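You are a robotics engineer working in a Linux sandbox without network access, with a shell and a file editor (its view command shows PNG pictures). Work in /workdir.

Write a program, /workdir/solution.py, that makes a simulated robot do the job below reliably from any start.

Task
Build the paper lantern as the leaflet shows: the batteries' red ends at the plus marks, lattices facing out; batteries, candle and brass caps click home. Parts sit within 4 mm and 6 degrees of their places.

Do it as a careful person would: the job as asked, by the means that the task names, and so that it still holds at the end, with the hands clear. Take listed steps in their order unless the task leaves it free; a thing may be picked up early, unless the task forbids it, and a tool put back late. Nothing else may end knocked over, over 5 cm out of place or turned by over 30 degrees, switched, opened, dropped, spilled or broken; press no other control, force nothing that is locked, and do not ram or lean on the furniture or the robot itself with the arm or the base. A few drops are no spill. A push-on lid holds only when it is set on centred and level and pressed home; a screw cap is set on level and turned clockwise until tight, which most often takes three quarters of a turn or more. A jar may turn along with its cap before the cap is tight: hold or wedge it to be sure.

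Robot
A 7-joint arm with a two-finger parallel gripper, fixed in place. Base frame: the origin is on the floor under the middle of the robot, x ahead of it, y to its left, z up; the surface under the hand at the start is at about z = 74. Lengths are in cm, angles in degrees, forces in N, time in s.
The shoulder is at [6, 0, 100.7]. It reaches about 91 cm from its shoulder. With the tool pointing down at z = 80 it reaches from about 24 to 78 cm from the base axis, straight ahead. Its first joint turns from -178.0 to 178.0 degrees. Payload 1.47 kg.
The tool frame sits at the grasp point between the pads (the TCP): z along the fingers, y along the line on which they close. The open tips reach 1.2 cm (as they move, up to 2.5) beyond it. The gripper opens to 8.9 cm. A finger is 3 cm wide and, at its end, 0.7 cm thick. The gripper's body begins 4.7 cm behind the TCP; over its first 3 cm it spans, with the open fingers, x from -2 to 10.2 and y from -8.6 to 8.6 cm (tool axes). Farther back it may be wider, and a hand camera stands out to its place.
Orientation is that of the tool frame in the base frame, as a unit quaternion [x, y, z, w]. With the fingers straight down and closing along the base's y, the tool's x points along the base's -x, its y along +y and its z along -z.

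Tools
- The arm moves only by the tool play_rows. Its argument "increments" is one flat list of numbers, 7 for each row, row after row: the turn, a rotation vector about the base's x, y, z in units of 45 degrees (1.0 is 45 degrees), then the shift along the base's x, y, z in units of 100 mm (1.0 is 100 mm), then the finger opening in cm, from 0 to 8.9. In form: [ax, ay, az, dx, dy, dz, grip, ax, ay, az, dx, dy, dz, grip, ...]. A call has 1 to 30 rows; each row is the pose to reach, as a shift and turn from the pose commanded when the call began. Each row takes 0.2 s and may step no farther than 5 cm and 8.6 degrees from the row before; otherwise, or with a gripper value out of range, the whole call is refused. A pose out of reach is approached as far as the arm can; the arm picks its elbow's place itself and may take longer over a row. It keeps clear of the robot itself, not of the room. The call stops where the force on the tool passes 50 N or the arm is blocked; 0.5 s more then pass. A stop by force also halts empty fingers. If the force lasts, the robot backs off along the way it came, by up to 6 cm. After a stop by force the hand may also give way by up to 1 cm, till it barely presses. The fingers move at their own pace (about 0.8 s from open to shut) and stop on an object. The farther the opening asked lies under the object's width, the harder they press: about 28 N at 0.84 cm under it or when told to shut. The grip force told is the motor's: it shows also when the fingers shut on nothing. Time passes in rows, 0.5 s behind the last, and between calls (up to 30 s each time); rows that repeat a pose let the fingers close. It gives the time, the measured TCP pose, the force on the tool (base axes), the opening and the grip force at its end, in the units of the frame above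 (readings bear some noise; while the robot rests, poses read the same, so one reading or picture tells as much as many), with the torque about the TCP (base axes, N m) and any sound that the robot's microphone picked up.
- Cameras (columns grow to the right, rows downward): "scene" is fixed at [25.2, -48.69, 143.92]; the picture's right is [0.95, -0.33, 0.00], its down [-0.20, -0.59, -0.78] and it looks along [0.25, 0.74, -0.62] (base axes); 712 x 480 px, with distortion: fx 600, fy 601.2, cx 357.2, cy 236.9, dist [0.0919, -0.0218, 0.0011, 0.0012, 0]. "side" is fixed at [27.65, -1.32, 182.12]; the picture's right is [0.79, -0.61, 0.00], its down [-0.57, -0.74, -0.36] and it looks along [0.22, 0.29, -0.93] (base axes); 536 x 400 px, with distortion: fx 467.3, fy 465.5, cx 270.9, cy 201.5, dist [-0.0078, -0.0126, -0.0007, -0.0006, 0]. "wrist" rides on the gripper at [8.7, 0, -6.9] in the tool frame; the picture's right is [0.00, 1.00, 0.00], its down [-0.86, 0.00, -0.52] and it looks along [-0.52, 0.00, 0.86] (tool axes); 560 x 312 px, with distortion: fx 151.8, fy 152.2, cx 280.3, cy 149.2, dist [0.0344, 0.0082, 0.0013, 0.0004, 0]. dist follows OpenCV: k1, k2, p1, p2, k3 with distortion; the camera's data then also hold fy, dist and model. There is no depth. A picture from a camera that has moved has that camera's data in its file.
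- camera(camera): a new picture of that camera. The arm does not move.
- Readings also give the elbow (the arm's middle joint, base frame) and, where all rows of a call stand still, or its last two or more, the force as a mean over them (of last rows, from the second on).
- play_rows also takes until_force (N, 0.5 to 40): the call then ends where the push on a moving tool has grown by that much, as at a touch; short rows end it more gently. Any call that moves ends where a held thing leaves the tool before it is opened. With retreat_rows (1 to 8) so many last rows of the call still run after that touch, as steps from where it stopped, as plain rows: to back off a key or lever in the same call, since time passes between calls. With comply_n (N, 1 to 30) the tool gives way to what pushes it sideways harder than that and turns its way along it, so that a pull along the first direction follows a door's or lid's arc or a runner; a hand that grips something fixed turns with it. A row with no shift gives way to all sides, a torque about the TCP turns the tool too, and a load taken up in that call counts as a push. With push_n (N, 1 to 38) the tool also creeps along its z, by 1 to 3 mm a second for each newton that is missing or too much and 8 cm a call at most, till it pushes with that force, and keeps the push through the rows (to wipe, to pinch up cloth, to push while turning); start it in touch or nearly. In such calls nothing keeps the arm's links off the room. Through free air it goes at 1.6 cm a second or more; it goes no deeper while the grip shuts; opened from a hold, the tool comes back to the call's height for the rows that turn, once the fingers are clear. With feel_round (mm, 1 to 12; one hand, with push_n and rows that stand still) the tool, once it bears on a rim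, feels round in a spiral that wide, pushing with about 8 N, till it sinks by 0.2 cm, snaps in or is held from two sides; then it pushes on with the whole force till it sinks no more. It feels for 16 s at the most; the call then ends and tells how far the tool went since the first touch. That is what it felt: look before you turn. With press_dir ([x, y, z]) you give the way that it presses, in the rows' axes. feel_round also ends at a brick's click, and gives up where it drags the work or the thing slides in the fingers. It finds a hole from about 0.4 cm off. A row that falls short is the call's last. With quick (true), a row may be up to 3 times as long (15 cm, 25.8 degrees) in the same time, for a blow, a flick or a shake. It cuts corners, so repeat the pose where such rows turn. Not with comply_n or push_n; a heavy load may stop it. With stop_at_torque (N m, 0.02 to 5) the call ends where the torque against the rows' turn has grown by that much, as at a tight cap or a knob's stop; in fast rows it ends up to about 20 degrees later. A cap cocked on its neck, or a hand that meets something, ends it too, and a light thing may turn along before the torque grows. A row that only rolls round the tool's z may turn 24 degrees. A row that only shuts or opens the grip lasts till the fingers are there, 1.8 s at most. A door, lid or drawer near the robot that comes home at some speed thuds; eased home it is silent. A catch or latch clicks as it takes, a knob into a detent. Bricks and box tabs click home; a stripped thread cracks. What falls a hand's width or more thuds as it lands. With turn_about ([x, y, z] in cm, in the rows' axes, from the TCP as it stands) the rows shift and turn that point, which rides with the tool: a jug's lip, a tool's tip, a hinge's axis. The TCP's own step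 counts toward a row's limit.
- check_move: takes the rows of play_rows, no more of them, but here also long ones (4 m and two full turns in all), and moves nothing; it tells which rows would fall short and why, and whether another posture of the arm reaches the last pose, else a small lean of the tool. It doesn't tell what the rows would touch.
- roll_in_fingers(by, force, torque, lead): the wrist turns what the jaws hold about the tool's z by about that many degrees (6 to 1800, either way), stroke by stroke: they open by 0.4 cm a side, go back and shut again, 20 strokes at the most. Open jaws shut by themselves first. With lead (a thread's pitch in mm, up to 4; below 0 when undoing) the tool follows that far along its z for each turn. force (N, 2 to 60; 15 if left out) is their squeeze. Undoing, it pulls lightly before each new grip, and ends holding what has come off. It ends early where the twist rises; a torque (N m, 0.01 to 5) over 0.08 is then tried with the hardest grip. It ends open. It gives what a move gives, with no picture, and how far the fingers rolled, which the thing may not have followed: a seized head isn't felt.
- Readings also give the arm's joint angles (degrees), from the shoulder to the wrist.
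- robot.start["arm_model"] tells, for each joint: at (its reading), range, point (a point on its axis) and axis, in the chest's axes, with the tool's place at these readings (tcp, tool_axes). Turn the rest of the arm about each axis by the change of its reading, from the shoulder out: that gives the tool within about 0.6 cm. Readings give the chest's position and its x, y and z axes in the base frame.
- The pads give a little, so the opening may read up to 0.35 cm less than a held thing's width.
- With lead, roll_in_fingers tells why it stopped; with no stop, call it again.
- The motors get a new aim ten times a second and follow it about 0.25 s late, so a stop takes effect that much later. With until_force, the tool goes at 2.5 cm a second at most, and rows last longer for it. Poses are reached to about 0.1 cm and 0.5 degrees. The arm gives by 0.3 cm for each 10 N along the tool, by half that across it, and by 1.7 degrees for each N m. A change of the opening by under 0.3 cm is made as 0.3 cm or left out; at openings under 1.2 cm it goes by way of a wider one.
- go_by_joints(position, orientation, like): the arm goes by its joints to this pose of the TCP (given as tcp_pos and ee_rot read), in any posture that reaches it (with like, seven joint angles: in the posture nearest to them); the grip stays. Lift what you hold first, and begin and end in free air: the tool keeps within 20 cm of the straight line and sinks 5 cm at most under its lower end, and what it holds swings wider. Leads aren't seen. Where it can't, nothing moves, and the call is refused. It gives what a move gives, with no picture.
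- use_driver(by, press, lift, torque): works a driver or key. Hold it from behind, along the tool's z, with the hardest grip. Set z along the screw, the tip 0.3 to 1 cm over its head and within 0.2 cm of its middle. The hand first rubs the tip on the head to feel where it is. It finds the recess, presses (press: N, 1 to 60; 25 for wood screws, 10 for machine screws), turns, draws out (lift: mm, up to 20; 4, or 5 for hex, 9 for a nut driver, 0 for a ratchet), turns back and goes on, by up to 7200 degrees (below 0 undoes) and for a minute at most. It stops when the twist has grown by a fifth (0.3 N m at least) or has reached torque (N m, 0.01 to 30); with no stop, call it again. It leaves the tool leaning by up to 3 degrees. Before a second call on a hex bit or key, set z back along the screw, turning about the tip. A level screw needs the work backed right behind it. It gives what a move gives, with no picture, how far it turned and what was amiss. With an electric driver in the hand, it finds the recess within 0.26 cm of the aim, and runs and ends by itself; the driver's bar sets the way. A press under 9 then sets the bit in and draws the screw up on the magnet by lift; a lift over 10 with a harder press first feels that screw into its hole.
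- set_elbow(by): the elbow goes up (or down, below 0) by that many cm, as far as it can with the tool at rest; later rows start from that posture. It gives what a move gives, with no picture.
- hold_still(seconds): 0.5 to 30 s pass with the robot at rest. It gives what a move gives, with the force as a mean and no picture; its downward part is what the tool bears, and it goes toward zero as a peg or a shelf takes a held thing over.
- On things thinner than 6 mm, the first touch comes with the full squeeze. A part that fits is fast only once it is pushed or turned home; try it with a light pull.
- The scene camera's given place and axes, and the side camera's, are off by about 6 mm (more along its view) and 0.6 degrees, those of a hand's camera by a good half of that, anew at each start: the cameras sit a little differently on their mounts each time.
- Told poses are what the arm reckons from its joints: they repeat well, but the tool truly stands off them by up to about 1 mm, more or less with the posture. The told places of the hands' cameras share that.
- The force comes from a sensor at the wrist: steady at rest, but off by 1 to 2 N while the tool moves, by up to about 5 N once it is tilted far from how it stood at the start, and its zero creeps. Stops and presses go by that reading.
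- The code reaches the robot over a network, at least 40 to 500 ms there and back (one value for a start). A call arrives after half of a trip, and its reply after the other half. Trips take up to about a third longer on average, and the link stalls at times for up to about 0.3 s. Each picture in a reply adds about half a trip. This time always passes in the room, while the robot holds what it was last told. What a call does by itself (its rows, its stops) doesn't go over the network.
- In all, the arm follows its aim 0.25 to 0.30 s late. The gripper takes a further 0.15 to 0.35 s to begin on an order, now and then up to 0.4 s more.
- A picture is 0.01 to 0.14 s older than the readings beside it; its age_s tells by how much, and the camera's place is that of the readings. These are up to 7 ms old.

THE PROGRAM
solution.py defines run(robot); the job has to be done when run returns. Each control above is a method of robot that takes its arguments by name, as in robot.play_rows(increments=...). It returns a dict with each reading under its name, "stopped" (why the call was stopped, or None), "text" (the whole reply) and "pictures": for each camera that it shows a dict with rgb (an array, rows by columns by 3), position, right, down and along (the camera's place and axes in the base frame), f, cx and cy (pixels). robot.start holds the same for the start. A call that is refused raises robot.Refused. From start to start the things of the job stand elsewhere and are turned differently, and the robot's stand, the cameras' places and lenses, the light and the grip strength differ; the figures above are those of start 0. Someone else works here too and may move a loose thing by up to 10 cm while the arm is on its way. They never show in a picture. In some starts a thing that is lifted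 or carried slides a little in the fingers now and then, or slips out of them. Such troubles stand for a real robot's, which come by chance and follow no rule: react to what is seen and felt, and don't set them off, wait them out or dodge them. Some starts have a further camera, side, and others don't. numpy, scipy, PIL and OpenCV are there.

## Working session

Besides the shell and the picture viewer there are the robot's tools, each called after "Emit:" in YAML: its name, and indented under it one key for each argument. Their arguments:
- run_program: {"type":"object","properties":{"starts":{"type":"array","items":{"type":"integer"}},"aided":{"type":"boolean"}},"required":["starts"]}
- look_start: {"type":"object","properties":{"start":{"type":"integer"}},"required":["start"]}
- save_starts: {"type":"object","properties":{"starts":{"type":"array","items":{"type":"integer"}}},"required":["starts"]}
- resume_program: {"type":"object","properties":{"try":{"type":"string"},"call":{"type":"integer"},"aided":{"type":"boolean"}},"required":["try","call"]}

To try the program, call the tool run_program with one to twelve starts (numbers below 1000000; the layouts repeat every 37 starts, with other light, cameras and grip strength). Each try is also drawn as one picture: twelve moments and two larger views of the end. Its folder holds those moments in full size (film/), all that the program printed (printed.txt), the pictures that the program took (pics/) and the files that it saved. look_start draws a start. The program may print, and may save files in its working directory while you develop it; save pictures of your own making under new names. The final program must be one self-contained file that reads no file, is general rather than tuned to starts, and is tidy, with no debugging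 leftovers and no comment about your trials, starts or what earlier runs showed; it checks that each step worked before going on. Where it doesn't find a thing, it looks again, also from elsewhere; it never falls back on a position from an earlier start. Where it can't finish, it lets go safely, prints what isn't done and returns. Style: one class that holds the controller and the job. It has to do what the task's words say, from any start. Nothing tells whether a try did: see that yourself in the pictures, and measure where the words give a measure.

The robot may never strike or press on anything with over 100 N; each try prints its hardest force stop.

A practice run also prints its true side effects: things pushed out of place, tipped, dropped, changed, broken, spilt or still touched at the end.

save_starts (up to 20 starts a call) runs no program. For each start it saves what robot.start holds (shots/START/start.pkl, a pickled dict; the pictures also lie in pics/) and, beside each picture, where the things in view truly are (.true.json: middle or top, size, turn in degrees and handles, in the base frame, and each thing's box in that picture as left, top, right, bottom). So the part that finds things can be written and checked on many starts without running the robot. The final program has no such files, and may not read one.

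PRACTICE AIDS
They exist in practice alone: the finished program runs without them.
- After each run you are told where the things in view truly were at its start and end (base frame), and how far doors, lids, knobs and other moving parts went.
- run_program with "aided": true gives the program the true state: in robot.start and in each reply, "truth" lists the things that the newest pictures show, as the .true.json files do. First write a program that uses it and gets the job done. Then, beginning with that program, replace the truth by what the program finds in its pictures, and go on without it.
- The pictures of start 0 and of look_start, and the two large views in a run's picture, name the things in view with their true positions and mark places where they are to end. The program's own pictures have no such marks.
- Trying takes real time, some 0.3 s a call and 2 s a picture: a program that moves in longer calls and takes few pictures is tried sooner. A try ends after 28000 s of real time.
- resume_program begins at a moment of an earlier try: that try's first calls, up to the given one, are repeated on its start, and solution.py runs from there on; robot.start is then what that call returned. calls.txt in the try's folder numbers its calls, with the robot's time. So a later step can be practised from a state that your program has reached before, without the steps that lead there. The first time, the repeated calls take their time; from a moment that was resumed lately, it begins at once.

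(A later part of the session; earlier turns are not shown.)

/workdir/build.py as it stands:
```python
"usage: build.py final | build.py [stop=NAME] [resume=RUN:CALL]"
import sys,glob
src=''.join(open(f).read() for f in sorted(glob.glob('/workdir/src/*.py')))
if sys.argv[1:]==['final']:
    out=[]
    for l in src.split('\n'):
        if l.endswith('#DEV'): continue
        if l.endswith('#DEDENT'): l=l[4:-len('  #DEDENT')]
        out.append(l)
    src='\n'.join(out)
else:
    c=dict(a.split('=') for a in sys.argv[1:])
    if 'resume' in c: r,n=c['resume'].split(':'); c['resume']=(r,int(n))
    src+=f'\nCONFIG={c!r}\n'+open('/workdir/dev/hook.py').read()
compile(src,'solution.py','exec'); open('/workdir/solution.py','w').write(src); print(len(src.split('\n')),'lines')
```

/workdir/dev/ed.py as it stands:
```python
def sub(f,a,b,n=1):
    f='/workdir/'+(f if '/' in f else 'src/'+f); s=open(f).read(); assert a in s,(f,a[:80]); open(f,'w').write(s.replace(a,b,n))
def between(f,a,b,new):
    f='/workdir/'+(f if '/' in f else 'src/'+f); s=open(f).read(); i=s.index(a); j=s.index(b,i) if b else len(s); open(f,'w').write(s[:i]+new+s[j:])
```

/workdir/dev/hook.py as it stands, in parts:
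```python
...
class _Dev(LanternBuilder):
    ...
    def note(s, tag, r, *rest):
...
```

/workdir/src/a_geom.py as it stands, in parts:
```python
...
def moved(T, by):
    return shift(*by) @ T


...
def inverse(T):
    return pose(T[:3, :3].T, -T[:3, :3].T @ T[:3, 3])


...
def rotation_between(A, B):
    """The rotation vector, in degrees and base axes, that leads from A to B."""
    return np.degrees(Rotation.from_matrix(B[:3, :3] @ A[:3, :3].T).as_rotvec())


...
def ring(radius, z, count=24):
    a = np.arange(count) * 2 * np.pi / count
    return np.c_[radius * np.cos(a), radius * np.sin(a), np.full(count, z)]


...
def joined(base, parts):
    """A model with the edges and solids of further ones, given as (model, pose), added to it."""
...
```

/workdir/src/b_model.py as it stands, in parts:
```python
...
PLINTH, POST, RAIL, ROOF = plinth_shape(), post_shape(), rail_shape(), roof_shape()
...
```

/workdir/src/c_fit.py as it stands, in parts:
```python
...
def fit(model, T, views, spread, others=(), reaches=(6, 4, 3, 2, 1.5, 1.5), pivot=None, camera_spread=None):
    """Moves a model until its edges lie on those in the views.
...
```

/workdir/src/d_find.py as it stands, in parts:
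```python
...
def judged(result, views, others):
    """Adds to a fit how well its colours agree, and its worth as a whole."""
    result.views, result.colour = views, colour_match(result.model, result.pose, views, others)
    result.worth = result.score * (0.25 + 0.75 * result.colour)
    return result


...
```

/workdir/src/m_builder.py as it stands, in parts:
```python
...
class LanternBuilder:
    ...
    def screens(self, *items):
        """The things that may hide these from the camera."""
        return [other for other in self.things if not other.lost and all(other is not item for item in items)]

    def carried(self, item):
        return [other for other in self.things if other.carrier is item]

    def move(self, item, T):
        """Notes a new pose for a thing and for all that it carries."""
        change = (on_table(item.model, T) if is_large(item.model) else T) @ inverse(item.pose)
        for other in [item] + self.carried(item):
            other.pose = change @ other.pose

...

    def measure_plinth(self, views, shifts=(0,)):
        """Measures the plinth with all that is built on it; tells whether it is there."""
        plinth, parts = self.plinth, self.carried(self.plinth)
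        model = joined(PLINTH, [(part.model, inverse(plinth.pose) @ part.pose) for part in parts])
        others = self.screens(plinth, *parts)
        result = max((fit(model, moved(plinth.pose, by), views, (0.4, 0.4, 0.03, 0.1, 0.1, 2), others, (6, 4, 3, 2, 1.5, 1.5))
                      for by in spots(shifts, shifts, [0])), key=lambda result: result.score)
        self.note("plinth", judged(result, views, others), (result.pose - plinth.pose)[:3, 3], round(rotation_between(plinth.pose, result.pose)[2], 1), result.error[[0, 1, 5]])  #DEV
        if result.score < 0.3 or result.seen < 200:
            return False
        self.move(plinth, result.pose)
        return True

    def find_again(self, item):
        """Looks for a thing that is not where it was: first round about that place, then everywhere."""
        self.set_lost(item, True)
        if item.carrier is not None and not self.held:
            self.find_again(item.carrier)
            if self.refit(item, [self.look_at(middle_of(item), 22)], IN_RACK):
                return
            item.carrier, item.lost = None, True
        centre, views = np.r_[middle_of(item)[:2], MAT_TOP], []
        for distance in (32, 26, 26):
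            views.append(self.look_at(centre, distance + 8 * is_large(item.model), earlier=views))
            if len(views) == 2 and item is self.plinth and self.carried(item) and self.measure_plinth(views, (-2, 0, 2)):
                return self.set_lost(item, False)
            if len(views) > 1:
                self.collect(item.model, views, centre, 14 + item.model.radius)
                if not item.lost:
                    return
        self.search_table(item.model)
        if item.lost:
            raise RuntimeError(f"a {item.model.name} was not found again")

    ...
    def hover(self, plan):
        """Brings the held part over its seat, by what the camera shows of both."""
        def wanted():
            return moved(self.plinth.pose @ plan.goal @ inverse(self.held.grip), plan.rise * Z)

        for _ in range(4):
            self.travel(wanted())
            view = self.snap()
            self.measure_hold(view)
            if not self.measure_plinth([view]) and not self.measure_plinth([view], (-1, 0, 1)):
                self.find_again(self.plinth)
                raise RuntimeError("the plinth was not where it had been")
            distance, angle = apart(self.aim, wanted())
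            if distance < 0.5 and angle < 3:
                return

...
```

```bash
cd /workdir && cat dev/ed.py && python - <<'E'
import sys; sys.path.insert(0,'dev')
from ed import *
f='src/m_builder.py'
between(f,'    def measure_plinth(','    def find_again(','''    def measure_plinth(self, views, farthest=1.2):
        """Measures the plinth with all that is built on it; tells whether it is there."""
        plinth, parts = self.plinth, self.carried(self.plinth)
        model = joined(PLINTH, [(part.model, inverse(plinth.pose) @ part.pose) for part in parts])
        others, results = self.screens(plinth, *parts), []
        for radius in np.arange(0, farthest + 0.1, 0.4):
            results += [fit(model, moved(plinth.pose, by), views, (0.4, 0.4, 0.03, 0.1, 0.1, 2), others)
                        for by in ring(radius, 0, max(1, round(12 * radius)))]
            result = max(results, key=lambda other: other.score)
            if result.score > 0.48:
                break
        self.note("plinth", judged(result, views, others), len(results), (result.pose - plinth.pose)[:3, 3], round(rotation_between(plinth.pose, result.pose)[2], 1), result.error[[0, 1, 5]])  #DEV
        if result.score < 0.36 or result.seen < 200:
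            return False
        self.move(plinth, result.pose)
        return True

''')
sub(f,'self.measure_plinth(views, (-2, 0, 2))','self.measure_plinth(views, 2.4)')
sub(f,'if not self.measure_plinth([view]) and not self.measure_plinth([view], (-1, 0, 1)):','if not self.measure_plinth([view]):')
E
python build.py; cat dev/rep.py; cat dev/lib.py; cat dev/show.py
```

```text
def sub(f,a,b,n=1):
    f='/workdir/'+(f if '/' in f else 'src/'+f); s=open(f).read(); assert a in s,(f,a[:80]); open(f,'w').write(s.replace(a,b,n))
def between(f,a,b,new):
    f='/workdir/'+(f if '/' in f else 'src/'+f); s=open(f).read(); i=s.index(a); j=s.index(b,i) if b else len(s); open(f,'w').write(s[:i]+new+s[j:])
1973 lines
"rep.py RUNPREFIX: short report"
import glob,sys,re,collections
for d in sorted(glob.glob(f'/workdir/runs/{sys.argv[1]}*'),key=lambda d:int(d.split('start')[1])):
    L=open(d+'/log.txt').read().split('\n'); C=open(d+'/calls.log').read()
    cnt=collections.Counter(l.split()[2] for l in L if len(l.split())>2 and l[0].isdigit())
    st=sum(' plan ' in l and 'None' in l for l in L); last=[l for l in L if l][-1][:60]
    cpu=[l for l in L if ' cpu ' in l]
    print(d.split('/')[-1],f"plans {cnt['plan']} staged {st} probes {cnt['probe']} corner {cnt['corner']} low {cnt['lowered']} chk {cnt['check']} found {cnt['found']}",dict(collections.Counter(re.findall('heard: ([a-z ,]+)',C))),'cpu',cpu[-1].split()[-1] if cpu else 0,'|',last)
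import sys,glob,pickle; sys.path.insert(0,'/workdir')
for _f in sorted(glob.glob('/workdir/src/*.py'))+['/workdir/dev/hook.py']: exec(compile(open(_f).read(),_f,'exec'))
from tl import save,up,tile,load,truth
np.set_printoptions(precision=2,suppress=True,linewidth=170)
def oldlog(run):
    out=[]
    for p in pickle.load(open(f'/workdir/runs/{run}/log.pkl','rb')):
        w=p['f']<200
        v=make_view(p,pose(p['R'],p['p']),p['g']); v.name=p['name']; v.wrist=w; v.truth=p.get('truth'); out.append(v)
    return out
def rundir(r): return sorted(glob.glob(f'/workdir/runs/{r}*'),key=len)[0]
def fits(r):
    out={}; f=open(rundir(r)+'/fits.pkl','rb')
    while True:
        try: d=pickle.load(f)
        except EOFError: return out
        out[d['k']]=d
def ck(r,n):
    b=LanternBuilder.__new__(LanternBuilder); b.__dict__.update(_U(open(f'{rundir(r)}/ck_{n}.pkl','rb')).load()); b.note=lambda *a:None; return b
def world(d): 
    out=[thing(_NAMED[n],T) for n,T,lost in d['things'] if not lost]
    return out
def draw(view,items,k=4,others=(),pad=14,box=None,gam=.8):
    pts=[]
    for m,T in items:
        sh=visible_edges(view,m,T,others); pts.append(project(view,apply(T,m.points[sh])))
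    P=np.vstack(pts) if pts else np.zeros((0,2))
    if box is None:
        Q=P if len(P) else project(view,apply(items[0][1],items[0][0].corners))
        lo=np.clip(Q.min(0)-pad,0,view.size-20).astype(int);hi=np.clip(Q.max(0)+pad,lo+20,view.size).astype(int)
    else: lo,hi=np.array(box[:2]),np.array(box[2:])
    if k>20: k=k/max(hi-lo)
    im=up((255*(view.smooth[lo[1]:hi[1],lo[0]:hi[0]].clip(0,255)/255)**gam).astype(np.uint8),k)
    for u in P: cv2.circle(im,tuple(np.round(((u-lo+.5)*k-.5)*16).astype(int)),13,(0,255,255),-1,cv2.LINE_AA,4)
    return im
def plane(v,T,r1,r2,k,grid=1.):
    "picture of the xy plane of T"
    a,b=np.meshgrid(np.arange(r1[0],r1[1],1/k),np.arange(r2[1],r2[0],-1/k))
    m=project(v,apply(T,np.dstack([a,b,0*a]))).astype(np.float32)
    im=cv2.remap(v.smooth,m,None,cv2.INTER_CUBIC).clip(0,255);im=(255*(im/255)**.7).astype(np.uint8)
    for x in np.arange(np.ceil(r1[0]/grid),r1[1]/grid)*grid:
        for y in np.arange(np.ceil(r2[0]/grid),r2[1]/grid)*grid: cv2.circle(im,(int(round((x-r1[0])*k)),int(round((r2[1]-y)*k))),2 if x%1==0 and y%1==0 else 1,(0,255,255) if x and y else (255,0,255),-1)
    return im
def rayd(v,uv):
    K=np.array([[v.focal[0],0,v.centre[0]],[0,v.focal[1],v.centre[1]],[0,0,1]])
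    n=cv2.undistortPointsIter(np.array(uv,float).reshape(-1,1,2),K,v.dist,None,None,(3,50,1e-9))[:,0]
    return unit(np.c_[n,np.ones(len(n))]@camera_of(v)[:3,:3].T)
def onz(v,uv,z):
    d=rayd(v,uv);c=camera_of(v)[:3,3];return c+d*((z-c[2])/d[:,2:])
"show.py RUN k1 k2 ... : draws fits (newest view); kA = all things in full view; kV = all views"
exec(open('/workdir/dev/lib.py').read())
ims=[]; size=380
for a in sys.argv[1:]:
    if '_' in a: F=fits(a); continue
    if a[0]=='s': size=int(a[1:]); continue
    d=F[int(a.rstrip('AVR'))]; m=_NAMED[d['model']]; W=world(d); me=min([t for t in W if t.model is m] or [None],key=lambda t:t and apart(t.pose,d['pose'])[0]); oth=[t for t in W if t is not me]
    for meta in (d['views'] if 'V' in a else d['views'][-1:]):
        v=_view(meta)
        if 'A' in a: im=draw(v,[(t.model,t.pose) for t in oth]+[(m,d['pose'])],size*1.6,box=(0,0,560,260))
        else: im=draw(v,[(m,d['pose'])],size,oth,pad=22)
        cv2.putText(im,a,(3,16),0,.55,(255,255,255),2); ims.append(im)
save('t1',tile(ims,max(1,min(len(ims),1600//max(i.shape[1] for i in ims)))))
```

Emit:
run_program:
  starts: [1,2,4,5,6,7]
  aided: true

```text
start 1: the program ran to its end; ended at 471 s after 239 calls; force stops 0; side effects: lantern cell1 on the floor; picture: runs/018_start1/film.png
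truly, at the start (base frame, cm): lantern plinth middle [38.3, 30.5, 76.0], turned 33.0 degrees; grooved post middle [59.4, 25.2, 83.0], turned -42.0 degrees; grooved post middle [64.3, 20.9, 83.0], turned -42.0 degrees; grooved post middle [69.2, 16.6, 83.0], turned -42.0 degrees; grooved post middle [74.0, 12.3, 83.0], turned -42.0 degrees; cream lattice panel middle [16.0, 63.6, 80.7], turned -45.0 degrees; red lattice panel middle [26.1, 53.5, 80.7], turned -45.0 degrees; cream lattice panel middle [20.9, 68.6, 80.7], turned -45.0 degrees; red lattice panel middle [31.1, 58.4, 80.7], turned -45.0 degrees; top rail middle [49.1, 7.2, 75.4], turned -42.0 degrees; top rail middle [52.4, 10.9, 75.4], turned -42.0 degrees; top rail middle [55.7, 14.6, 75.4], turned -42.0 degrees; top rail middle [59.1, 18.4, 75.4], turned -42.0 degrees; lantern roof middle [18.6, 46.2, 77.1], turned -45.0 degrees; lantern battery middle [71.5, 5.1, 75.5], turned -16.0 degrees; lantern battery middle [67.6, -7.8, 74.7], turned 34.0 degrees
truly, at the end (base frame, cm): lantern plinth middle [38.3, 30.5, 76.0], turned 33.0 degrees; grooved post middle [59.4, 25.2, 83.0], turned -42.0 degrees; grooved post middle [64.3, 20.9, 83.0], turned -42.0 degrees; grooved post middle [69.2, 16.6, 83.0], turned -42.0 degrees; grooved post middle [74.0, 12.3, 83.0], turned -42.0 degrees; cream lattice panel middle [16.0, 63.6, 80.7], turned -45.0 degrees; red lattice panel middle [26.1, 53.5, 80.7], turned -45.0 degrees; cream lattice panel middle [20.9, 68.6, 80.7], turned -45.0 degrees; red lattice panel middle [31.1, 58.4, 80.7], turned -45.0 degrees; top rail middle [49.1, 7.2, 75.4], turned -42.0 degrees; top rail middle [52.4, 10.9, 75.4], turned -42.0 degrees; top rail middle [55.7, 14.6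, 75.4], turned -42.0 degrees; top rail middle [59.1, 18.4, 75.4], turned -42.0 degrees; lantern roof middle [18.6, 46.2, 77.1], turned -45.0 degrees; lantern battery middle [40.3, 27.7, 77.9], turned 33.0 degrees; lantern battery middle [63.0, -31.1, 0.7], turned 96.0 degrees
37 89s TROUBLE the fingers did not get hold of a battery
130 260s TROUBLE a battery could not be made out
193 382s TROUBLE there is no way to take a battery
197 389s TROUBLE there is no way to take a battery
201 396s TROUBLE there is no way to take a battery
206 406s TROUBLE there is no way to take a battery
Stopped: the batteries are not all in place
Not done: batteries, candle, posts, cream panels, red panels, lower rails, upper rails, brass caps, roof

start 2: the program ran to its end; ended at 243 s after 132 calls; force stops 0; side effects: none; picture: runs/018_start2/film.png
truly, at the start (base frame, cm): lantern plinth middle [36.8, -15.9, 76.0], turned 148.0 degrees; grooved post middle [44.9, -33.6, 83.0], turned -90.0 degrees; grooved post middle [44.9, -40.1, 83.0], turned -90.0 degrees; grooved post middle [44.9, -46.6, 83.0], turned -90.0 degrees; grooved post middle [44.8, -53.1, 83.0], turned -90.0 degrees; cream lattice panel middle [43.4, 21.7, 80.7], turned -89.0 degrees; red lattice panel middle [43.7, 7.3, 80.7], turned -89.0 degrees; cream lattice panel middle [50.4, 21.8, 80.7], turned -89.0 degrees; red lattice panel middle [50.7, 7.4, 80.7], turned -89.0 degrees; top rail middle [24.5, -37.9, 75.4], turned -90.0 degrees; top rail middle [29.5, -37.9, 75.4], turned -90.0 degrees; top rail middle [34.5, -37.9, 75.4], turned -90.0 degrees; top rail middle [39.5, -37.9, 75.4], turned -90.0 degrees; lantern roof middle [33.2, 7.3, 77.1], turned -89.0 degrees; lantern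 battery middle [25.1, -60.4, 74.7], turned -179.0 degrees; lantern battery middle [30.1, -53.1, 75.9], turned -90.0 degrees
truly, at the end (base frame, cm): lantern plinth middle [36.8, -15.9, 76.0], turned 148.0 degrees; grooved post middle [44.9, -33.6, 83.0], turned -90.0 degrees; grooved post middle [44.9, -40.1, 83.0], turned -90.0 degrees; grooved post middle [44.9, -46.6, 83.0], turned -90.0 degrees; grooved post middle [44.8, -53.1, 83.0], turned -90.0 degrees; cream lattice panel middle [43.4, 21.7, 80.7], turned -89.0 degrees; red lattice panel middle [43.7, 7.3, 80.7], turned -89.0 degrees; cream lattice panel middle [50.4, 21.8, 80.7], turned -89.0 degrees; red lattice panel middle [50.7, 7.4, 80.7], turned -89.0 degrees; top rail middle [24.5, -37.9, 75.4], turned -90.0 degrees; top rail middle [29.5, -37.9, 75.4], turned -90.0 degrees; top rail middle [34.5, -37.9, 75.4], turned -90.0 degrees; top rail middle [39.5, -37.9, 75.4], turned -90.0 degrees; lantern roof middle [33.2, 7.3, 77.1], turned -89.0 degrees; lantern battery middle [38.7, -13.1, 77.9], turned 148.0 degrees; lantern battery middle [35.1, -18.9, 78.0], turned 148.0 degrees
109 205s MISHAP there is no way for the hand
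110 205s MISHAP there is no way for the hand
111 205s MISHAP there is no way for the hand
112 205s MISHAP there is no way for the hand
113 205s MISHAP there is no way for the hand
114 205s MISHAP there is no way for the hand
Stopped: the candle are not all in place
Stopped: there is no way for the hand
Not done: candle, posts, cream panels, red panels, lower rails, upper rails, brass caps, roof

start 4: the program ran to its end; ended at 654 s after 431 calls; force stops 0; side effects: none; picture: runs/018_start4/film.png
truly, at the start (base frame, cm): lantern plinth middle [46.2, -14.2, 76.0], turned 92.0 degrees; grooved post middle [54.5, -31.3, 83.0], turned -93.0 degrees; grooved post middle [54.3, -37.8, 83.0], turned -93.0 degrees; grooved post middle [54.0, -44.3, 83.0], turned -93.0 degrees; grooved post middle [53.7, -50.8, 83.0], turned -93.0 degrees; cream lattice panel middle [46.2, 29.2, 80.7], turned -93.0 degrees; red lattice panel middle [45.4, 14.8, 80.7], turned -93.0 degrees; cream lattice panel middle [53.2, 28.8, 80.7], turned -93.0 degrees; red lattice panel middle [52.4, 14.4, 80.7], turned -93.0 degrees; top rail middle [34.0, -34.7, 75.4], turned -93.0 degrees; top rail middle [39.0, -34.9, 75.4], turned -93.0 degrees; top rail middle [44.0, -35.2, 75.4], turned -93.0 degrees; top rail middle [49.0, -35.4, 75.4], turned -93.0 degrees; lantern roof middle [34.9, 10.4, 77.1], turned -161.0 degrees; lantern battery middle [30.0, -52.1, 75.3], turned 9.0 degrees; lantern battery middle [40.0, -55.3, 75.3], turned -87.0 degrees
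truly, at the end (base frame, cm): lantern plinth middle [46.1, -14.2, 76.0], turned 92.0 degrees; grooved post middle [54.5, -31.3, 83.0], turned -93.0 degrees; grooved post middle [54.3, -37.8, 83.0], turned -93.0 degrees; grooved post middle [54.0, -44.3, 83.0], turned -93.0 degrees; grooved post middle [53.7, -50.8, 83.0], turned -93.0 degrees; cream lattice panel middle [46.2, 29.2, 80.7], turned -93.0 degrees; red lattice panel middle [45.4, 14.8, 80.7], turned -93.0 degrees; cream lattice panel middle [53.2, 28.8, 80.7], turned -93.0 degrees; red lattice panel middle [52.4, 14.4, 80.7], turned -93.0 degrees; top rail middle [34.0, -34.7, 75.4], turned -93.0 degrees; top rail middle [39.0, -34.9, 75.4], turned -93.0 degrees; top rail middle [44.0, -35.2, 75.4], turned -93.0 degrees; top rail middle [49.0, -35.4, 75.4], turned -93.0 degrees; lantern roof middle [34.9, 10.4, 77.1], turned -161.0 degrees; lantern battery middle [49.5, -14.2, 78.0], turned 92.0 degrees; lantern battery middle [42.7, -14.2, 77.9], turned 92.0 degrees
44 90s MISHAP a battery slipped out of the fingers
44 90s TROUBLE a battery slipped out of the fingers
158 292s SLID #53 candle s0.71 c0.51 n220 at[ 45.87 -14.06   [-0.12  0.19  1.54]
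186 329s MISHAP a candle did not click home
186 329s TROUBLE a candle did not click home
226 382s MISHAP a candle did not click home
Stopped: the candle are not all in place
Not done: candle, posts, cream panels, red panels, lower rails, upper rails, brass caps, roof

start 5: the program ran to its end; ended at 984 s after 308 calls; force stops 0; side effects: none; picture: runs/018_start5/film.png
truly, at the start (base frame, cm): lantern plinth middle [43.8, -13.7, 76.0], turned 93.0 degrees; grooved post middle [51.4, -30.9, 83.0], turned -91.0 degrees; grooved post middle [51.3, -37.4, 83.0], turned -91.0 degrees; grooved post middle [51.1, -43.9, 83.0], turned -91.0 degrees; grooved post middle [51.0, -50.4, 83.0], turned -91.0 degrees; cream lattice panel middle [47.1, 21.5, 80.7], turned -92.0 degrees; red lattice panel middle [46.6, 7.1, 80.7], turned -92.0 degrees; cream lattice panel middle [54.1, 21.3, 80.7], turned -92.0 degrees; red lattice panel middle [53.5, 6.9, 80.7], turned -92.0 degrees; top rail middle [29.7, -34.8, 75.4], turned -95.0 degrees; top rail middle [35.9, -34.9, 75.4], turned -91.0 degrees; top rail middle [40.9, -35.0, 75.4], turned -91.0 degrees; top rail middle [45.9, -35.1, 75.4], turned -91.0 degrees; lantern roof middle [33.7, 7.5, 77.1], turned -178.0 degrees; lantern battery middle [28.0, -59.5, 74.7], turned -89.0 degrees; lantern battery middle [29.4, -46.4, 75.5], turned 176.0 degrees
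truly, at the end (base frame, cm): lantern plinth middle [43.8, -13.7, 76.0], turned 93.0 degrees; grooved post middle [37.6, -7.9, 83.0], turned -87.0 degrees; grooved post middle [38.1, -19.9, 83.0], turned 3.0 degrees; grooved post middle [49.6, -7.4, 83.0], turned -177.0 degrees; grooved post middle [50.4, -27.5, 77.8], turned -53.0 degrees; cream lattice panel middle [47.1, 21.5, 80.7], turned -92.0 degrees; red lattice panel middle [46.6, 7.1, 80.7], turned -92.0 degrees; cream lattice panel middle [54.1, 21.3, 80.7], turned -92.0 degrees; red lattice panel middle [53.5, 6.9, 80.7], turned -92.0 degrees; top rail middle [29.7, -34.8, 75.4], turned -95.0 degrees; top rail middle [35.9, -34.9, 75.4], turned -91.0 degrees; top rail middle [40.9, -35.0, 75.4], turned -91.0 degrees; top rail middle [45.9, -35.1, 75.4], turned -91.0 degrees; lantern roof middle [33.7, 7.5, 77.1], turned -178.0 degrees; lantern battery middle [40.4, -13.8, 77.9], turned 93.0 degrees; lantern battery middle [47.2, -13.6, 77.9], turned 93.0 degrees
215 408s SLID #74 post s0.72 c1.00 n246 at[ 51.07 -50.33  83 [-0.02  2.44  0.13]
217 416s MISHAP a post slipped out of the fingers
217 416s TROUBLE a post slipped out of the fingers
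243 460s TROUBLE a post could not be made out
251 473s TROUBLE there is no way to take a post
255 507s TROUBLE there is no way to take a post
Stopped: the posts are not all in place
Not done: posts, cream panels, red panels, lower rails, upper rails, brass caps, roof

start 6: the program ran to its end; ended at 1795 s after 1011 calls; force stops 0; side effects: none; picture: runs/018_start6/film.png
truly, at the start (base frame, cm): lantern plinth middle [38.1, -2.4, 76.0], turned -33.0 degrees; grooved post middle [49.6, -26.7, 83.0], turned -95.0 degrees; grooved post middle [49.0, -33.2, 83.0], turned -95.0 degrees; grooved post middle [48.4, -39.6, 83.0], turned -95.0 degrees; grooved post middle [47.7, -46.1, 83.0], turned -95.0 degrees; cream lattice panel middle [42.4, 32.6, 80.7], turned -92.0 degrees; red lattice panel middle [41.8, 18.2, 80.7], turned -92.0 degrees; cream lattice panel middle [49.4, 32.3, 80.7], turned -92.0 degrees; red lattice panel middle [48.8, 17.9, 80.7], turned -92.0 degrees; top rail middle [23.2, -21.0, 74.6], turned -84.0 degrees; top rail middle [33.9, -29.5, 75.4], turned -95.0 degrees; top rail middle [38.8, -30.0, 75.4], turned -95.0 degrees; top rail middle [43.8, -30.5, 75.4], turned -95.0 degrees; lantern roof middle [27.9, 20.2, 77.1], turned -90.0 degrees; lantern battery middle [31.0, -48.1, 75.5], turned -43.0 degrees; lantern battery middle [29.4, -38.0, 75.5], turned 80.0 degrees
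truly, at the end (base frame, cm): lantern plinth middle [43.9, -13.4, 76.0], turned -62.0 degrees; grooved post middle [46.4, -5.3, 83.1], turned -152.0 degrees; grooved post middle [35.6, -11.0, 83.1], turned -62.0 degrees; grooved post middle [41.4, -21.6, 83.1], turned 28.0 degrees; grooved post middle [52.1, -15.9, 83.1], turned 118.0 degrees; cream lattice panel middle [49.2, -10.7, 82.7], turned 118.0 degrees; red lattice panel middle [41.0, -8.1, 82.7], turned -152.0 degrees; cream lattice panel middle [38.5, -16.4, 82.7], turned -61.0 degrees; red lattice panel middle [46.8, -18.7, 82.7], turned 28.0 degrees; top rail middle [38.4, -16.4, 89.4], turned -61.0 degrees; top rail middle [47.3, -10.8, 89.6], turned -64.0 degrees; top rail middle [40.6, -8.3, 90.5], turned 29.0 degrees; top rail middle [41.6, -12.1, 90.6], turned 12.0 degrees; lantern roof middle [27.1, 21.6, 77.1], turned -87.0 degrees; lantern battery middle [46.9, -11.9, 77.9], turned -62.0 degrees; lantern battery middle [40.9, -15.1, 77.9], turned -62.0 degrees
390 689s MISHAP a rail does not sit in its place
390 689s TROUBLE a rail does not sit in its place
450 801s MISHAP a rail does not sit in its place
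450 801s TROUBLE a rail does not sit in its place
515 909s MISHAP a cap did not click home
515 909s TROUBLE a cap did not click home
Stopped: the brass caps are not all in place
Not done: brass caps, roof

start 7: the program ran to its end; ended at 1977 s after 896 calls; force stops 0; side effects: none; picture: runs/018_start7/film.png
truly, at the start (base frame, cm): lantern plinth middle [42.8, 41.5, 76.0], turned -43.0 degrees; grooved post middle [59.0, 29.9, 83.0], turned -53.0 degrees; grooved post middle [62.9, 24.7, 83.0], turned -53.0 degrees; grooved post middle [66.8, 19.5, 83.0], turned -53.0 degrees; grooved post middle [70.7, 14.3, 83.0], turned -53.0 degrees; cream lattice panel middle [9.4, 68.2, 80.7], turned -38.0 degrees; red lattice panel middle [20.8, 59.4, 80.7], turned -38.0 degrees; cream lattice panel middle [13.7, 73.8, 80.7], turned -38.0 degrees; red lattice panel middle [25.1, 64.9, 80.7], turned -38.0 degrees; top rail middle [40.1, 20.1, 75.4], turned -40.0 degrees; top rail middle [49.3, 17.2, 75.4], turned -53.0 degrees; top rail middle [53.3, 20.2, 75.4], turned -53.0 degrees; top rail middle [57.3, 23.2, 75.4], turned -53.0 degrees; lantern roof middle [20.1, 46.9, 77.1], turned 147.0 degrees; lantern battery middle [57.2, 3.7, 75.9], turned -140.0 degrees; lantern battery middle [68.4, 1.9, 74.7], turned -110.0 degrees
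truly, at the end (base frame, cm): lantern plinth middle [42.8, 41.5, 76.0], turned -43.0 degrees; grooved post middle [34.3, 41.2, 83.0], turned -43.0 degrees; grooved post middle [43.1, 33.0, 83.0], turned 47.0 degrees; grooved post middle [42.5, 50.0, 83.0], turned -133.0 degrees; grooved post middle [51.3, 41.8, 83.1], turned 137.0 degrees; cream lattice panel middle [38.7, 37.1, 82.7], turned -43.0 degrees; red lattice panel middle [38.4, 45.6, 82.7], turned -133.0 degrees; cream lattice panel middle [46.9, 45.9, 82.7], turned 137.0 degrees; red lattice panel middle [47.2, 37.4, 82.7], turned 47.0 degrees; top rail middle [38.7, 37.2, 89.4], turned 137.0 degrees; top rail middle [46.9, 45.9, 89.4], turned 137.0 degrees; top rail middle [47.2, 37.4, 89.4], turned 47.0 degrees; top rail middle [38.5, 45.7, 89.4], turned 47.0 degrees; lantern roof middle [20.1, 46.9, 77.1], turned 147.0 degrees; lantern battery middle [45.1, 44.0, 77.9], turned -43.0 degrees; lantern battery middle [40.4, 39.1, 77.9], turned -43.0 degrees
416 859s SLID #137 cap s0.81 c1.00 n45 at[-1.31 55.31 79.48] [ 0.03 -0.09  0.66]
439 901s MISHAP a cap did not click home
439 901s TROUBLE a cap did not click home
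474 964s MISHAP a cap did not click home
474 964s TROUBLE a cap did not click home
485 980s SLID #152 cap s0.76 c0.99 n45 at[42.99 32.88 94.36] [-0.1  -0.3  -0.23]
Stopped: the brass caps are not all in place
Not done: brass caps, roof
```

```bash
cd /workdir; python dev/rep.py 018; cut -c1-230 runs/018_start1/log.txt | sed -n 14,60p
```

```text
018_start1 plans 3 staged 1 probes 1 corner 0 low 2 chk 1 found 23 {'thud': 1, 'snap': 1} cpu 74 | 239 471s END cpu 74
018_start2 plans 5 staged 3 probes 2 corner 0 low 4 chk 2 found 16 {'snap': 1, 'snap ': 1, 'thud ': 1} cpu 40 | 132 243s END cpu 40
018_start4 plans 12 staged 2 probes 11 corner 0 low 11 chk 9 found 17 {'snap': 2} cpu 51 | 431 654s END cpu 51
018_start5 plans 9 staged 2 probes 6 corner 0 low 8 chk 6 found 20 {'snap': 3} cpu 855 | 308 984s END cpu 855
018_start6 plans 33 staged 5 probes 18 corner 10 low 39 chk 23 found 24 {'snap': 3} cpu 248 | 1011 1795s END cpu 248
018_start7 plans 31 staged 6 probes 16 corner 8 low 26 chk 21 found 19 {'snap': 3} cpu 464 | 896 1976s END cpu 464
25 48s found #14 candle s0.63 c0.96 n366 at[68.55 10.96 76.3 ]
25 48s found #15 battery s0.81 c0.99 n174 at[67.59 -7.8  74.68] err[-0.01  0.   -0.02] yaw-0 t69
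25 48s found #16 battery s0.84 c0.92 n209 at[71.63  5.05 75.48] err[ 0.13 -0.05 -0.02] yaw0 t0
25 48s found #17 cap s0.88 c0.95 n115 at[ 9.84 57.17 75.7 ]
25 48s found #18 cap s0.78 c0.93 n85 at[ 0.8  56.63 75.7 ]
25 48s found #19 cap s0.71 c0.99 n109 at[ 8.66 68.6  74.9 ]
25 48s found #20 cap s0.67 c0.97 n118 at[ 1.26 52.27 74.9 ]
25 48s --- batteries cpu 19
30 76s locate #21 battery s0.83 c1.00 n275 at[67.63 -7.77 74.79] err[0.03 0.03 0.09] yaw-0 t69 new 0.80 alone 0.82 0.1 up 0.01 [0.04 0.03 0.1 ]
30 76s plan battery ('batteries', 0) cost 1.2 open 3.2 gap 0.12 tilt 1/1 [ -2.25   0.03  -0.   126.89  -0.87 126.89]
32 80s locate #22 battery s0.76 c1.00 n415 at[67.63 -7.79 74.69] err[ 0.03  0.01 -0.01] yaw-1 t69 new 0.80 alone 0.81 0.0 up -0.00 [-0.01 -0.02 -0.09]
37 89s TROUBLE the fingers did not get hold of a battery
37 89s --- batteries cpu 20
41 94s locate #23 battery s0.78 c1.00 n290 at[71.55  5.09 75.49] err[ 0.05 -0.01 -0.01] yaw-0 t0 new 0.77 alone 0.79 0.0 up 0.00 [-0.07  0.04  0.01]
41 94s plan battery None cost 1.5 open 2.1 gap 0.28 tilt 0/0 [  -2.1    -0.01   -1.9  -127.19   -0.2  -127.19]
43 99s locate #24 battery s0.79 c1.00 n445 at[71.56  5.08 75.49] err[ 0.06 -0.02 -0.01] yaw0 t0 new 0.82 alone 0.83 0.0 up 0.00 [ 0.01 -0.   -0.  ]
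48 107s hold #25 battery s0.76 c1.00 n143 at[71.58  5.08 79.19] err[ 0.08 -0.02 -0.01] yaw-0 t0 [-0.03 -0.01  0.11] | alt 0.76 [-0.01 -0.05  0.3 ] 1.35
49 107s hold #26 battery s0.76 c1.00 n144 at[71.57  5.08 79.17] err[ 0.07 -0.02 -0.03] yaw-0 t0 [ 0.01 -0.   -0.01] | alt 0.76 [ 0.02 -0.02  0.07] 1.35
54 122s --- batteries cpu 24
58 126s locate #27 battery s0.83 c0.99 n278 at[50.01 39.96 74.69] err[ 0.01 -0.04 -0.01] yaw-0 t0 new 0.85 alone 0.87 0.0 up 0.00 [ 0.01 -0.04  0.01]
58 126s plan battery ('batteries', 0) cost 1.0 open 3.2 gap 0.12 tilt 0/0 [  -2.25   -0.01    0.   -127.19   -0.2  -127.19]
60 130s locate #28 battery s0.78 c0.99 n420 at[50.   39.98 74.69] err[ 0.   -0.02 -0.01] yaw-0 t0 new 0.80 alone 0.87 0.0 up -0.00 [-0.01  0.03 -0.  ]
65 138s hold #29 battery s0.72 c0.99 n100 at[50.01 39.98 78.39] err[ 0.01 -0.02 -0.01] yaw-0 t0 [-0.   -0.01 -0.03] | alt 0.72 [ 0.03 -0.04  0.09] 1.35
67 140s hold #30 battery s0.70 c0.97 n100 at[40.16 27.64 81.67] err[ 0.06  0.04 -0.03] yaw0 t0 [ 0.03 -0.    0.57] | alt 0.70 [ 0.04 -0.01  0.82] 1.35
67 140s plinth #31 plinth s0.65 c0.77 n1304 at[38.36 30.52 75.97] err[ 0.06  0.02 -0.03] yaw-0 t0 1 [-0.01  0.01 -0.  ] 0.0 [0.01 0.01 0.09]
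69 146s probe [0 0] 0.52 [ 0.04 -0.21  0.14] [0.01 0.04 0.  ] [ 0.7  0.2 -0.2]
70 147s lowered 0.56 [ 0.8  0.3 -0.1]
72 152s lowered 0.5 [ 1.1  0.2 -0.2]
75 156s plinth #32 plinth s0.60 c0.81 n1077 at[38.36 30.53 75.97] err[ 0.06  0.03 -0.03] yaw-0 t0 1 [ 0.    0.01 -0.  ] 0.0 [0.02 0.01 0.13]
75 156s check #33 battery s0.72 c1.00 n118 at[40.12 27.61 78.16] err[-0.08 -0.09 -0.24] yaw-0 t1 0.14 [-0.08 -0.06  0.06] [0.72 0.69 0.67 0.63]
81 165s pressed True 0.09 [-0.7  0.6  7.5] 0.0
82 166s --- batteries cpu 25
86 174s locate #34 battery s0.02 c0.00 n284 at[67.89 -7.56 74.68] err[ 27.59 -35.26  -3.22] yaw1 t4 new 0.02 alone 0.02 0.9 up -0.00 [ 0.27  0.23 -0.01]
103 202s found #35 battery s0.58 c0.65 n32 at[98.9  -0.42 74.99] err[ 58.6  -28.12  -2.91] yaw-0 t4
108 216s locate #36 battery s0.18 c0.23 n233 at[99.52  0.28 74.89] err[ 59.22 -27.42  -3.01] yaw3 t4 new 0.28 alone 0.31 1.0 up -0.17 [ 0.62  0.71 -0.09]
125 245s found #37 battery s0.75 c0.67 n28 at[99.58  0.81 75.19] err[ 59.28 -26.89  -2.71] yaw21 t4
130 260s locate #38 battery s0.35 c0.04 n234 at[99.23  0.74 74.02] err[ 58.93 -26.96  -3.88] yaw16 t4 new 0.32 alone 0.36 1.1 up 0.15 [-0.36 -0.07 -1.17]
130 260s TROUBLE a battery could not be made out
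130 260s --- batteries cpu 33
146 288s found #39 battery s0.48 c0.62 n84 at[96.04 -1.42 75.83] err[ 55.74 -29.12  -2.07] yaw14 t4
151 302s locate #40 battery s0.22 c0.10 n265 at[97.04 -1.19 74.68] err[ 56.74 -28.89  -3.22] yaw12 t4 new 0.07 alone 0.35 0.9 up 0.00 [ 1.    0.23 -1.15]
167 328s found #41 battery s0.59 c0.64 n28 at[98.94  0.18 75.23] err[ 58.64 -27.52  -2.67] yaw-1 t4
172 343s locate #42 battery s0.22 c0.23 n237 at[99.62  0.62 75.41] err[ 59.32 -27.08  -2.49] yaw8 t4 new 0.30 alone 0.44 2.3 up -0.14 [0.69 0.43 0.18]
189 371s found #43 battery s0.73 c0.40 n1 at[39.54 36.91 75.93] err[-0.76  9.21 -1.97] yaw-29 t4
193 382s locate #44 battery s0.37 c0.40 n48 at[39.56 36.62 76.15] err[-0.74  8.92 -1.75] yaw-29 t4 new 0.39 alone 0.38 0.0 up 0.04 [ 0.02 -0.29  0.22]
193 382s TROUBLE there is no way to take a battery
193 382s --- batteries cpu 47
```

```bash
cd /workdir && sed -n 26,40p runs/018_start1/calls.log | cut -c1-330
```

```text
26 69.8 play_rows 30r g8.9  [68.24, 1.99, 95.27] F [-0.7, -0.5, -0.3] T [0.07, -0.09, 0.0] w 8.88 0.0 [-18, 34, 29, 76, -16, 74, -102] 
27 73.2 play_rows 9r g8.9  [68.47, -9.91, 83.31] F [-0.3, 0.0, 0.0] T [0.01, -0.03, 0.0] w 8.88 0.1 [-26, 42, 24, 83, -18, 59, -111] 
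28 None camera  {'camera': 'wrist'} None F None T None w None None [] 
29 76.4 play_rows 10r g8.9  [71.52, -14.38, 81.8] F [-0.4, 0.0, -0.6] T [0.01, -0.05, 0.01] w 8.88 0.1 [-19, 50, 11, 69, -10, 62, -60] 
30 None camera  {'camera': 'wrist'} None F None T None w None None [] 
31 79.6 play_rows 4r g3.2  [67.56, -7.8, 80.03] F [-0.1, 0.1, -0.2] T [-0.01, 0.0, 0.01] w 3.25 0.1 [-14, 40, 8, 89, -7, 51, -37] 
32 None camera  {'camera': 'wrist'} None F None T None w None None [] 
33 81.4 play_rows 1r g3.2  [67.65, -7.76, 79.93] F [-0.3, 0.0, -0.5] T [0.0, -0.04, 0.01] w 3.25 0.0 [-14, 40, 8, 88, -7, 52, -36] 
34 84.4 play_rows 11r g3.2 {'until_force': 5} [67.67, -7.8, 76.92] F [-0.1, 0.3, -0.1] T [-0.04, 0.02, 0.01] w 3.25 0.0 [-14, 43, 8, 88, -7, 49, -36] heard: thud
35 86.1 play_rows 2r g0.5  [67.65, -7.8, 77.01] F [0.0, 0.1, 0.0] T [-0.02, 0.0, 0.01] w 0.47 0.0 [-14, 43, 8, 88, -7, 49, -36] mean force: [-0.19, 0.05, -0.08]
36 87.7 play_rows 2r g3.2  [67.65, -7.8, 77.01] F [-0.2, 0.0, -0.1] T [-0.01, -0.02, 0.0] w 3.2 0.0 [-14, 43, 8, 88, -7, 49, -36] mean force: [-0.12, 0.02, -0.12]
37 88.9 play_rows 2r g3.2  [67.62, -7.8, 79.94] F [-0.2, -0.3, -0.5] T [0.05, -0.03, 0.0] w 3.2 0.1 [-14, 40, 8, 88, -7, 52, -37] 
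38 90.7 play_rows 5r g3.2  [69.7, 3.74, 84.14] F [0.0, -0.1, 0.0] T [0.02, 0.01, 0.0] w 3.2 0.1 [-4, 40, 10, 81, -7, 59, -27] 
39 None camera  {'camera': 'wrist'} None F None T None w None None [] 
40 93.7 play_rows 9r g3.2  [65.9, -0.2, 82.66] F [-0.2, 0.5, -0.3] T [-0.07, -0.02, 0.01] w 3.2 0.1 [1, 34, -2, 94, 1, 52, 25] 
```

```bash
cd /workdir && python dev/show.py s450 018_start1 21A 22A && grep -h "" runs/018_start1/truth.log | python -c "
import sys,json
for l in sys.stdin:
    n,j=l.split(' ',1); t=[x[1:] for x in json.loads(j) if 'battery' in x[0]]
    if 24<int(n)<45: print(n,t)"; ls runs/018_start1 runs/018_start1/film; sed -n 30,38p runs/018_start1/calls.txt | cut -c1-200
```

```text
25 [[[71.5, 5.1, 75.5], -16.0, 0], [[67.6, -7.8, 74.7], 34.0, 69]]
28 [[[71.5, 5.1, 75.5], -16.0, 0], [[67.6, -7.8, 74.7], 34.0, 69]]
30 [[[71.5, 5.1, 75.5], -16.0, 0], [[67.6, -7.8, 74.7], 34.0, 69]]
32 [[[71.5, 5.1, 75.5], -16.0, 0], [[67.6, -7.8, 74.7], 34.0, 69]]
39 [[[71.5, 5.1, 75.5], -16.0, 0], [[63.0, -31.1, 0.7], 96.0, 43]]
41 [[[71.5, 5.1, 75.5], -16.0, 0], [[63.0, -31.1, 0.7], 96.0, 43]]
43 [[[71.5, 5.1, 75.5], -16.0, 0], [[63.0, -31.1, 0.7], 96.0, 43]]
runs/018_start1:
calls.log
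calls.txt
ck_130.pkl
ck_193.pkl
ck_197.pkl
ck_201.pkl
ck_206.pkl
ck_210.pkl
ck_214.pkl
ck_234.pkl
ck_25.pkl
ck_37.pkl
ck_54.pkl
ck_82.pkl
film
film.png
fits.pkl
log.txt
mine
pics
printed.txt
solution.py
truth.log

runs/018_start1/film:
00_0s.png
01_23s.png
02_70s.png
03_91s.png
04_114s.png
05_146s.png
06_171s.png
07_224s.png
08_269s.png
09_317s.png
10_404s.png
11_471s.png
30 76.7 s camera
31 79.6 s play_rows
32 79.8 s camera
33 81.4 s play_rows
34 84.4 s play_rows
35 86.1 s play_rows
36 87.7 s play_rows
37 88.9 s play_rows
38 90.7 s play_rows
```

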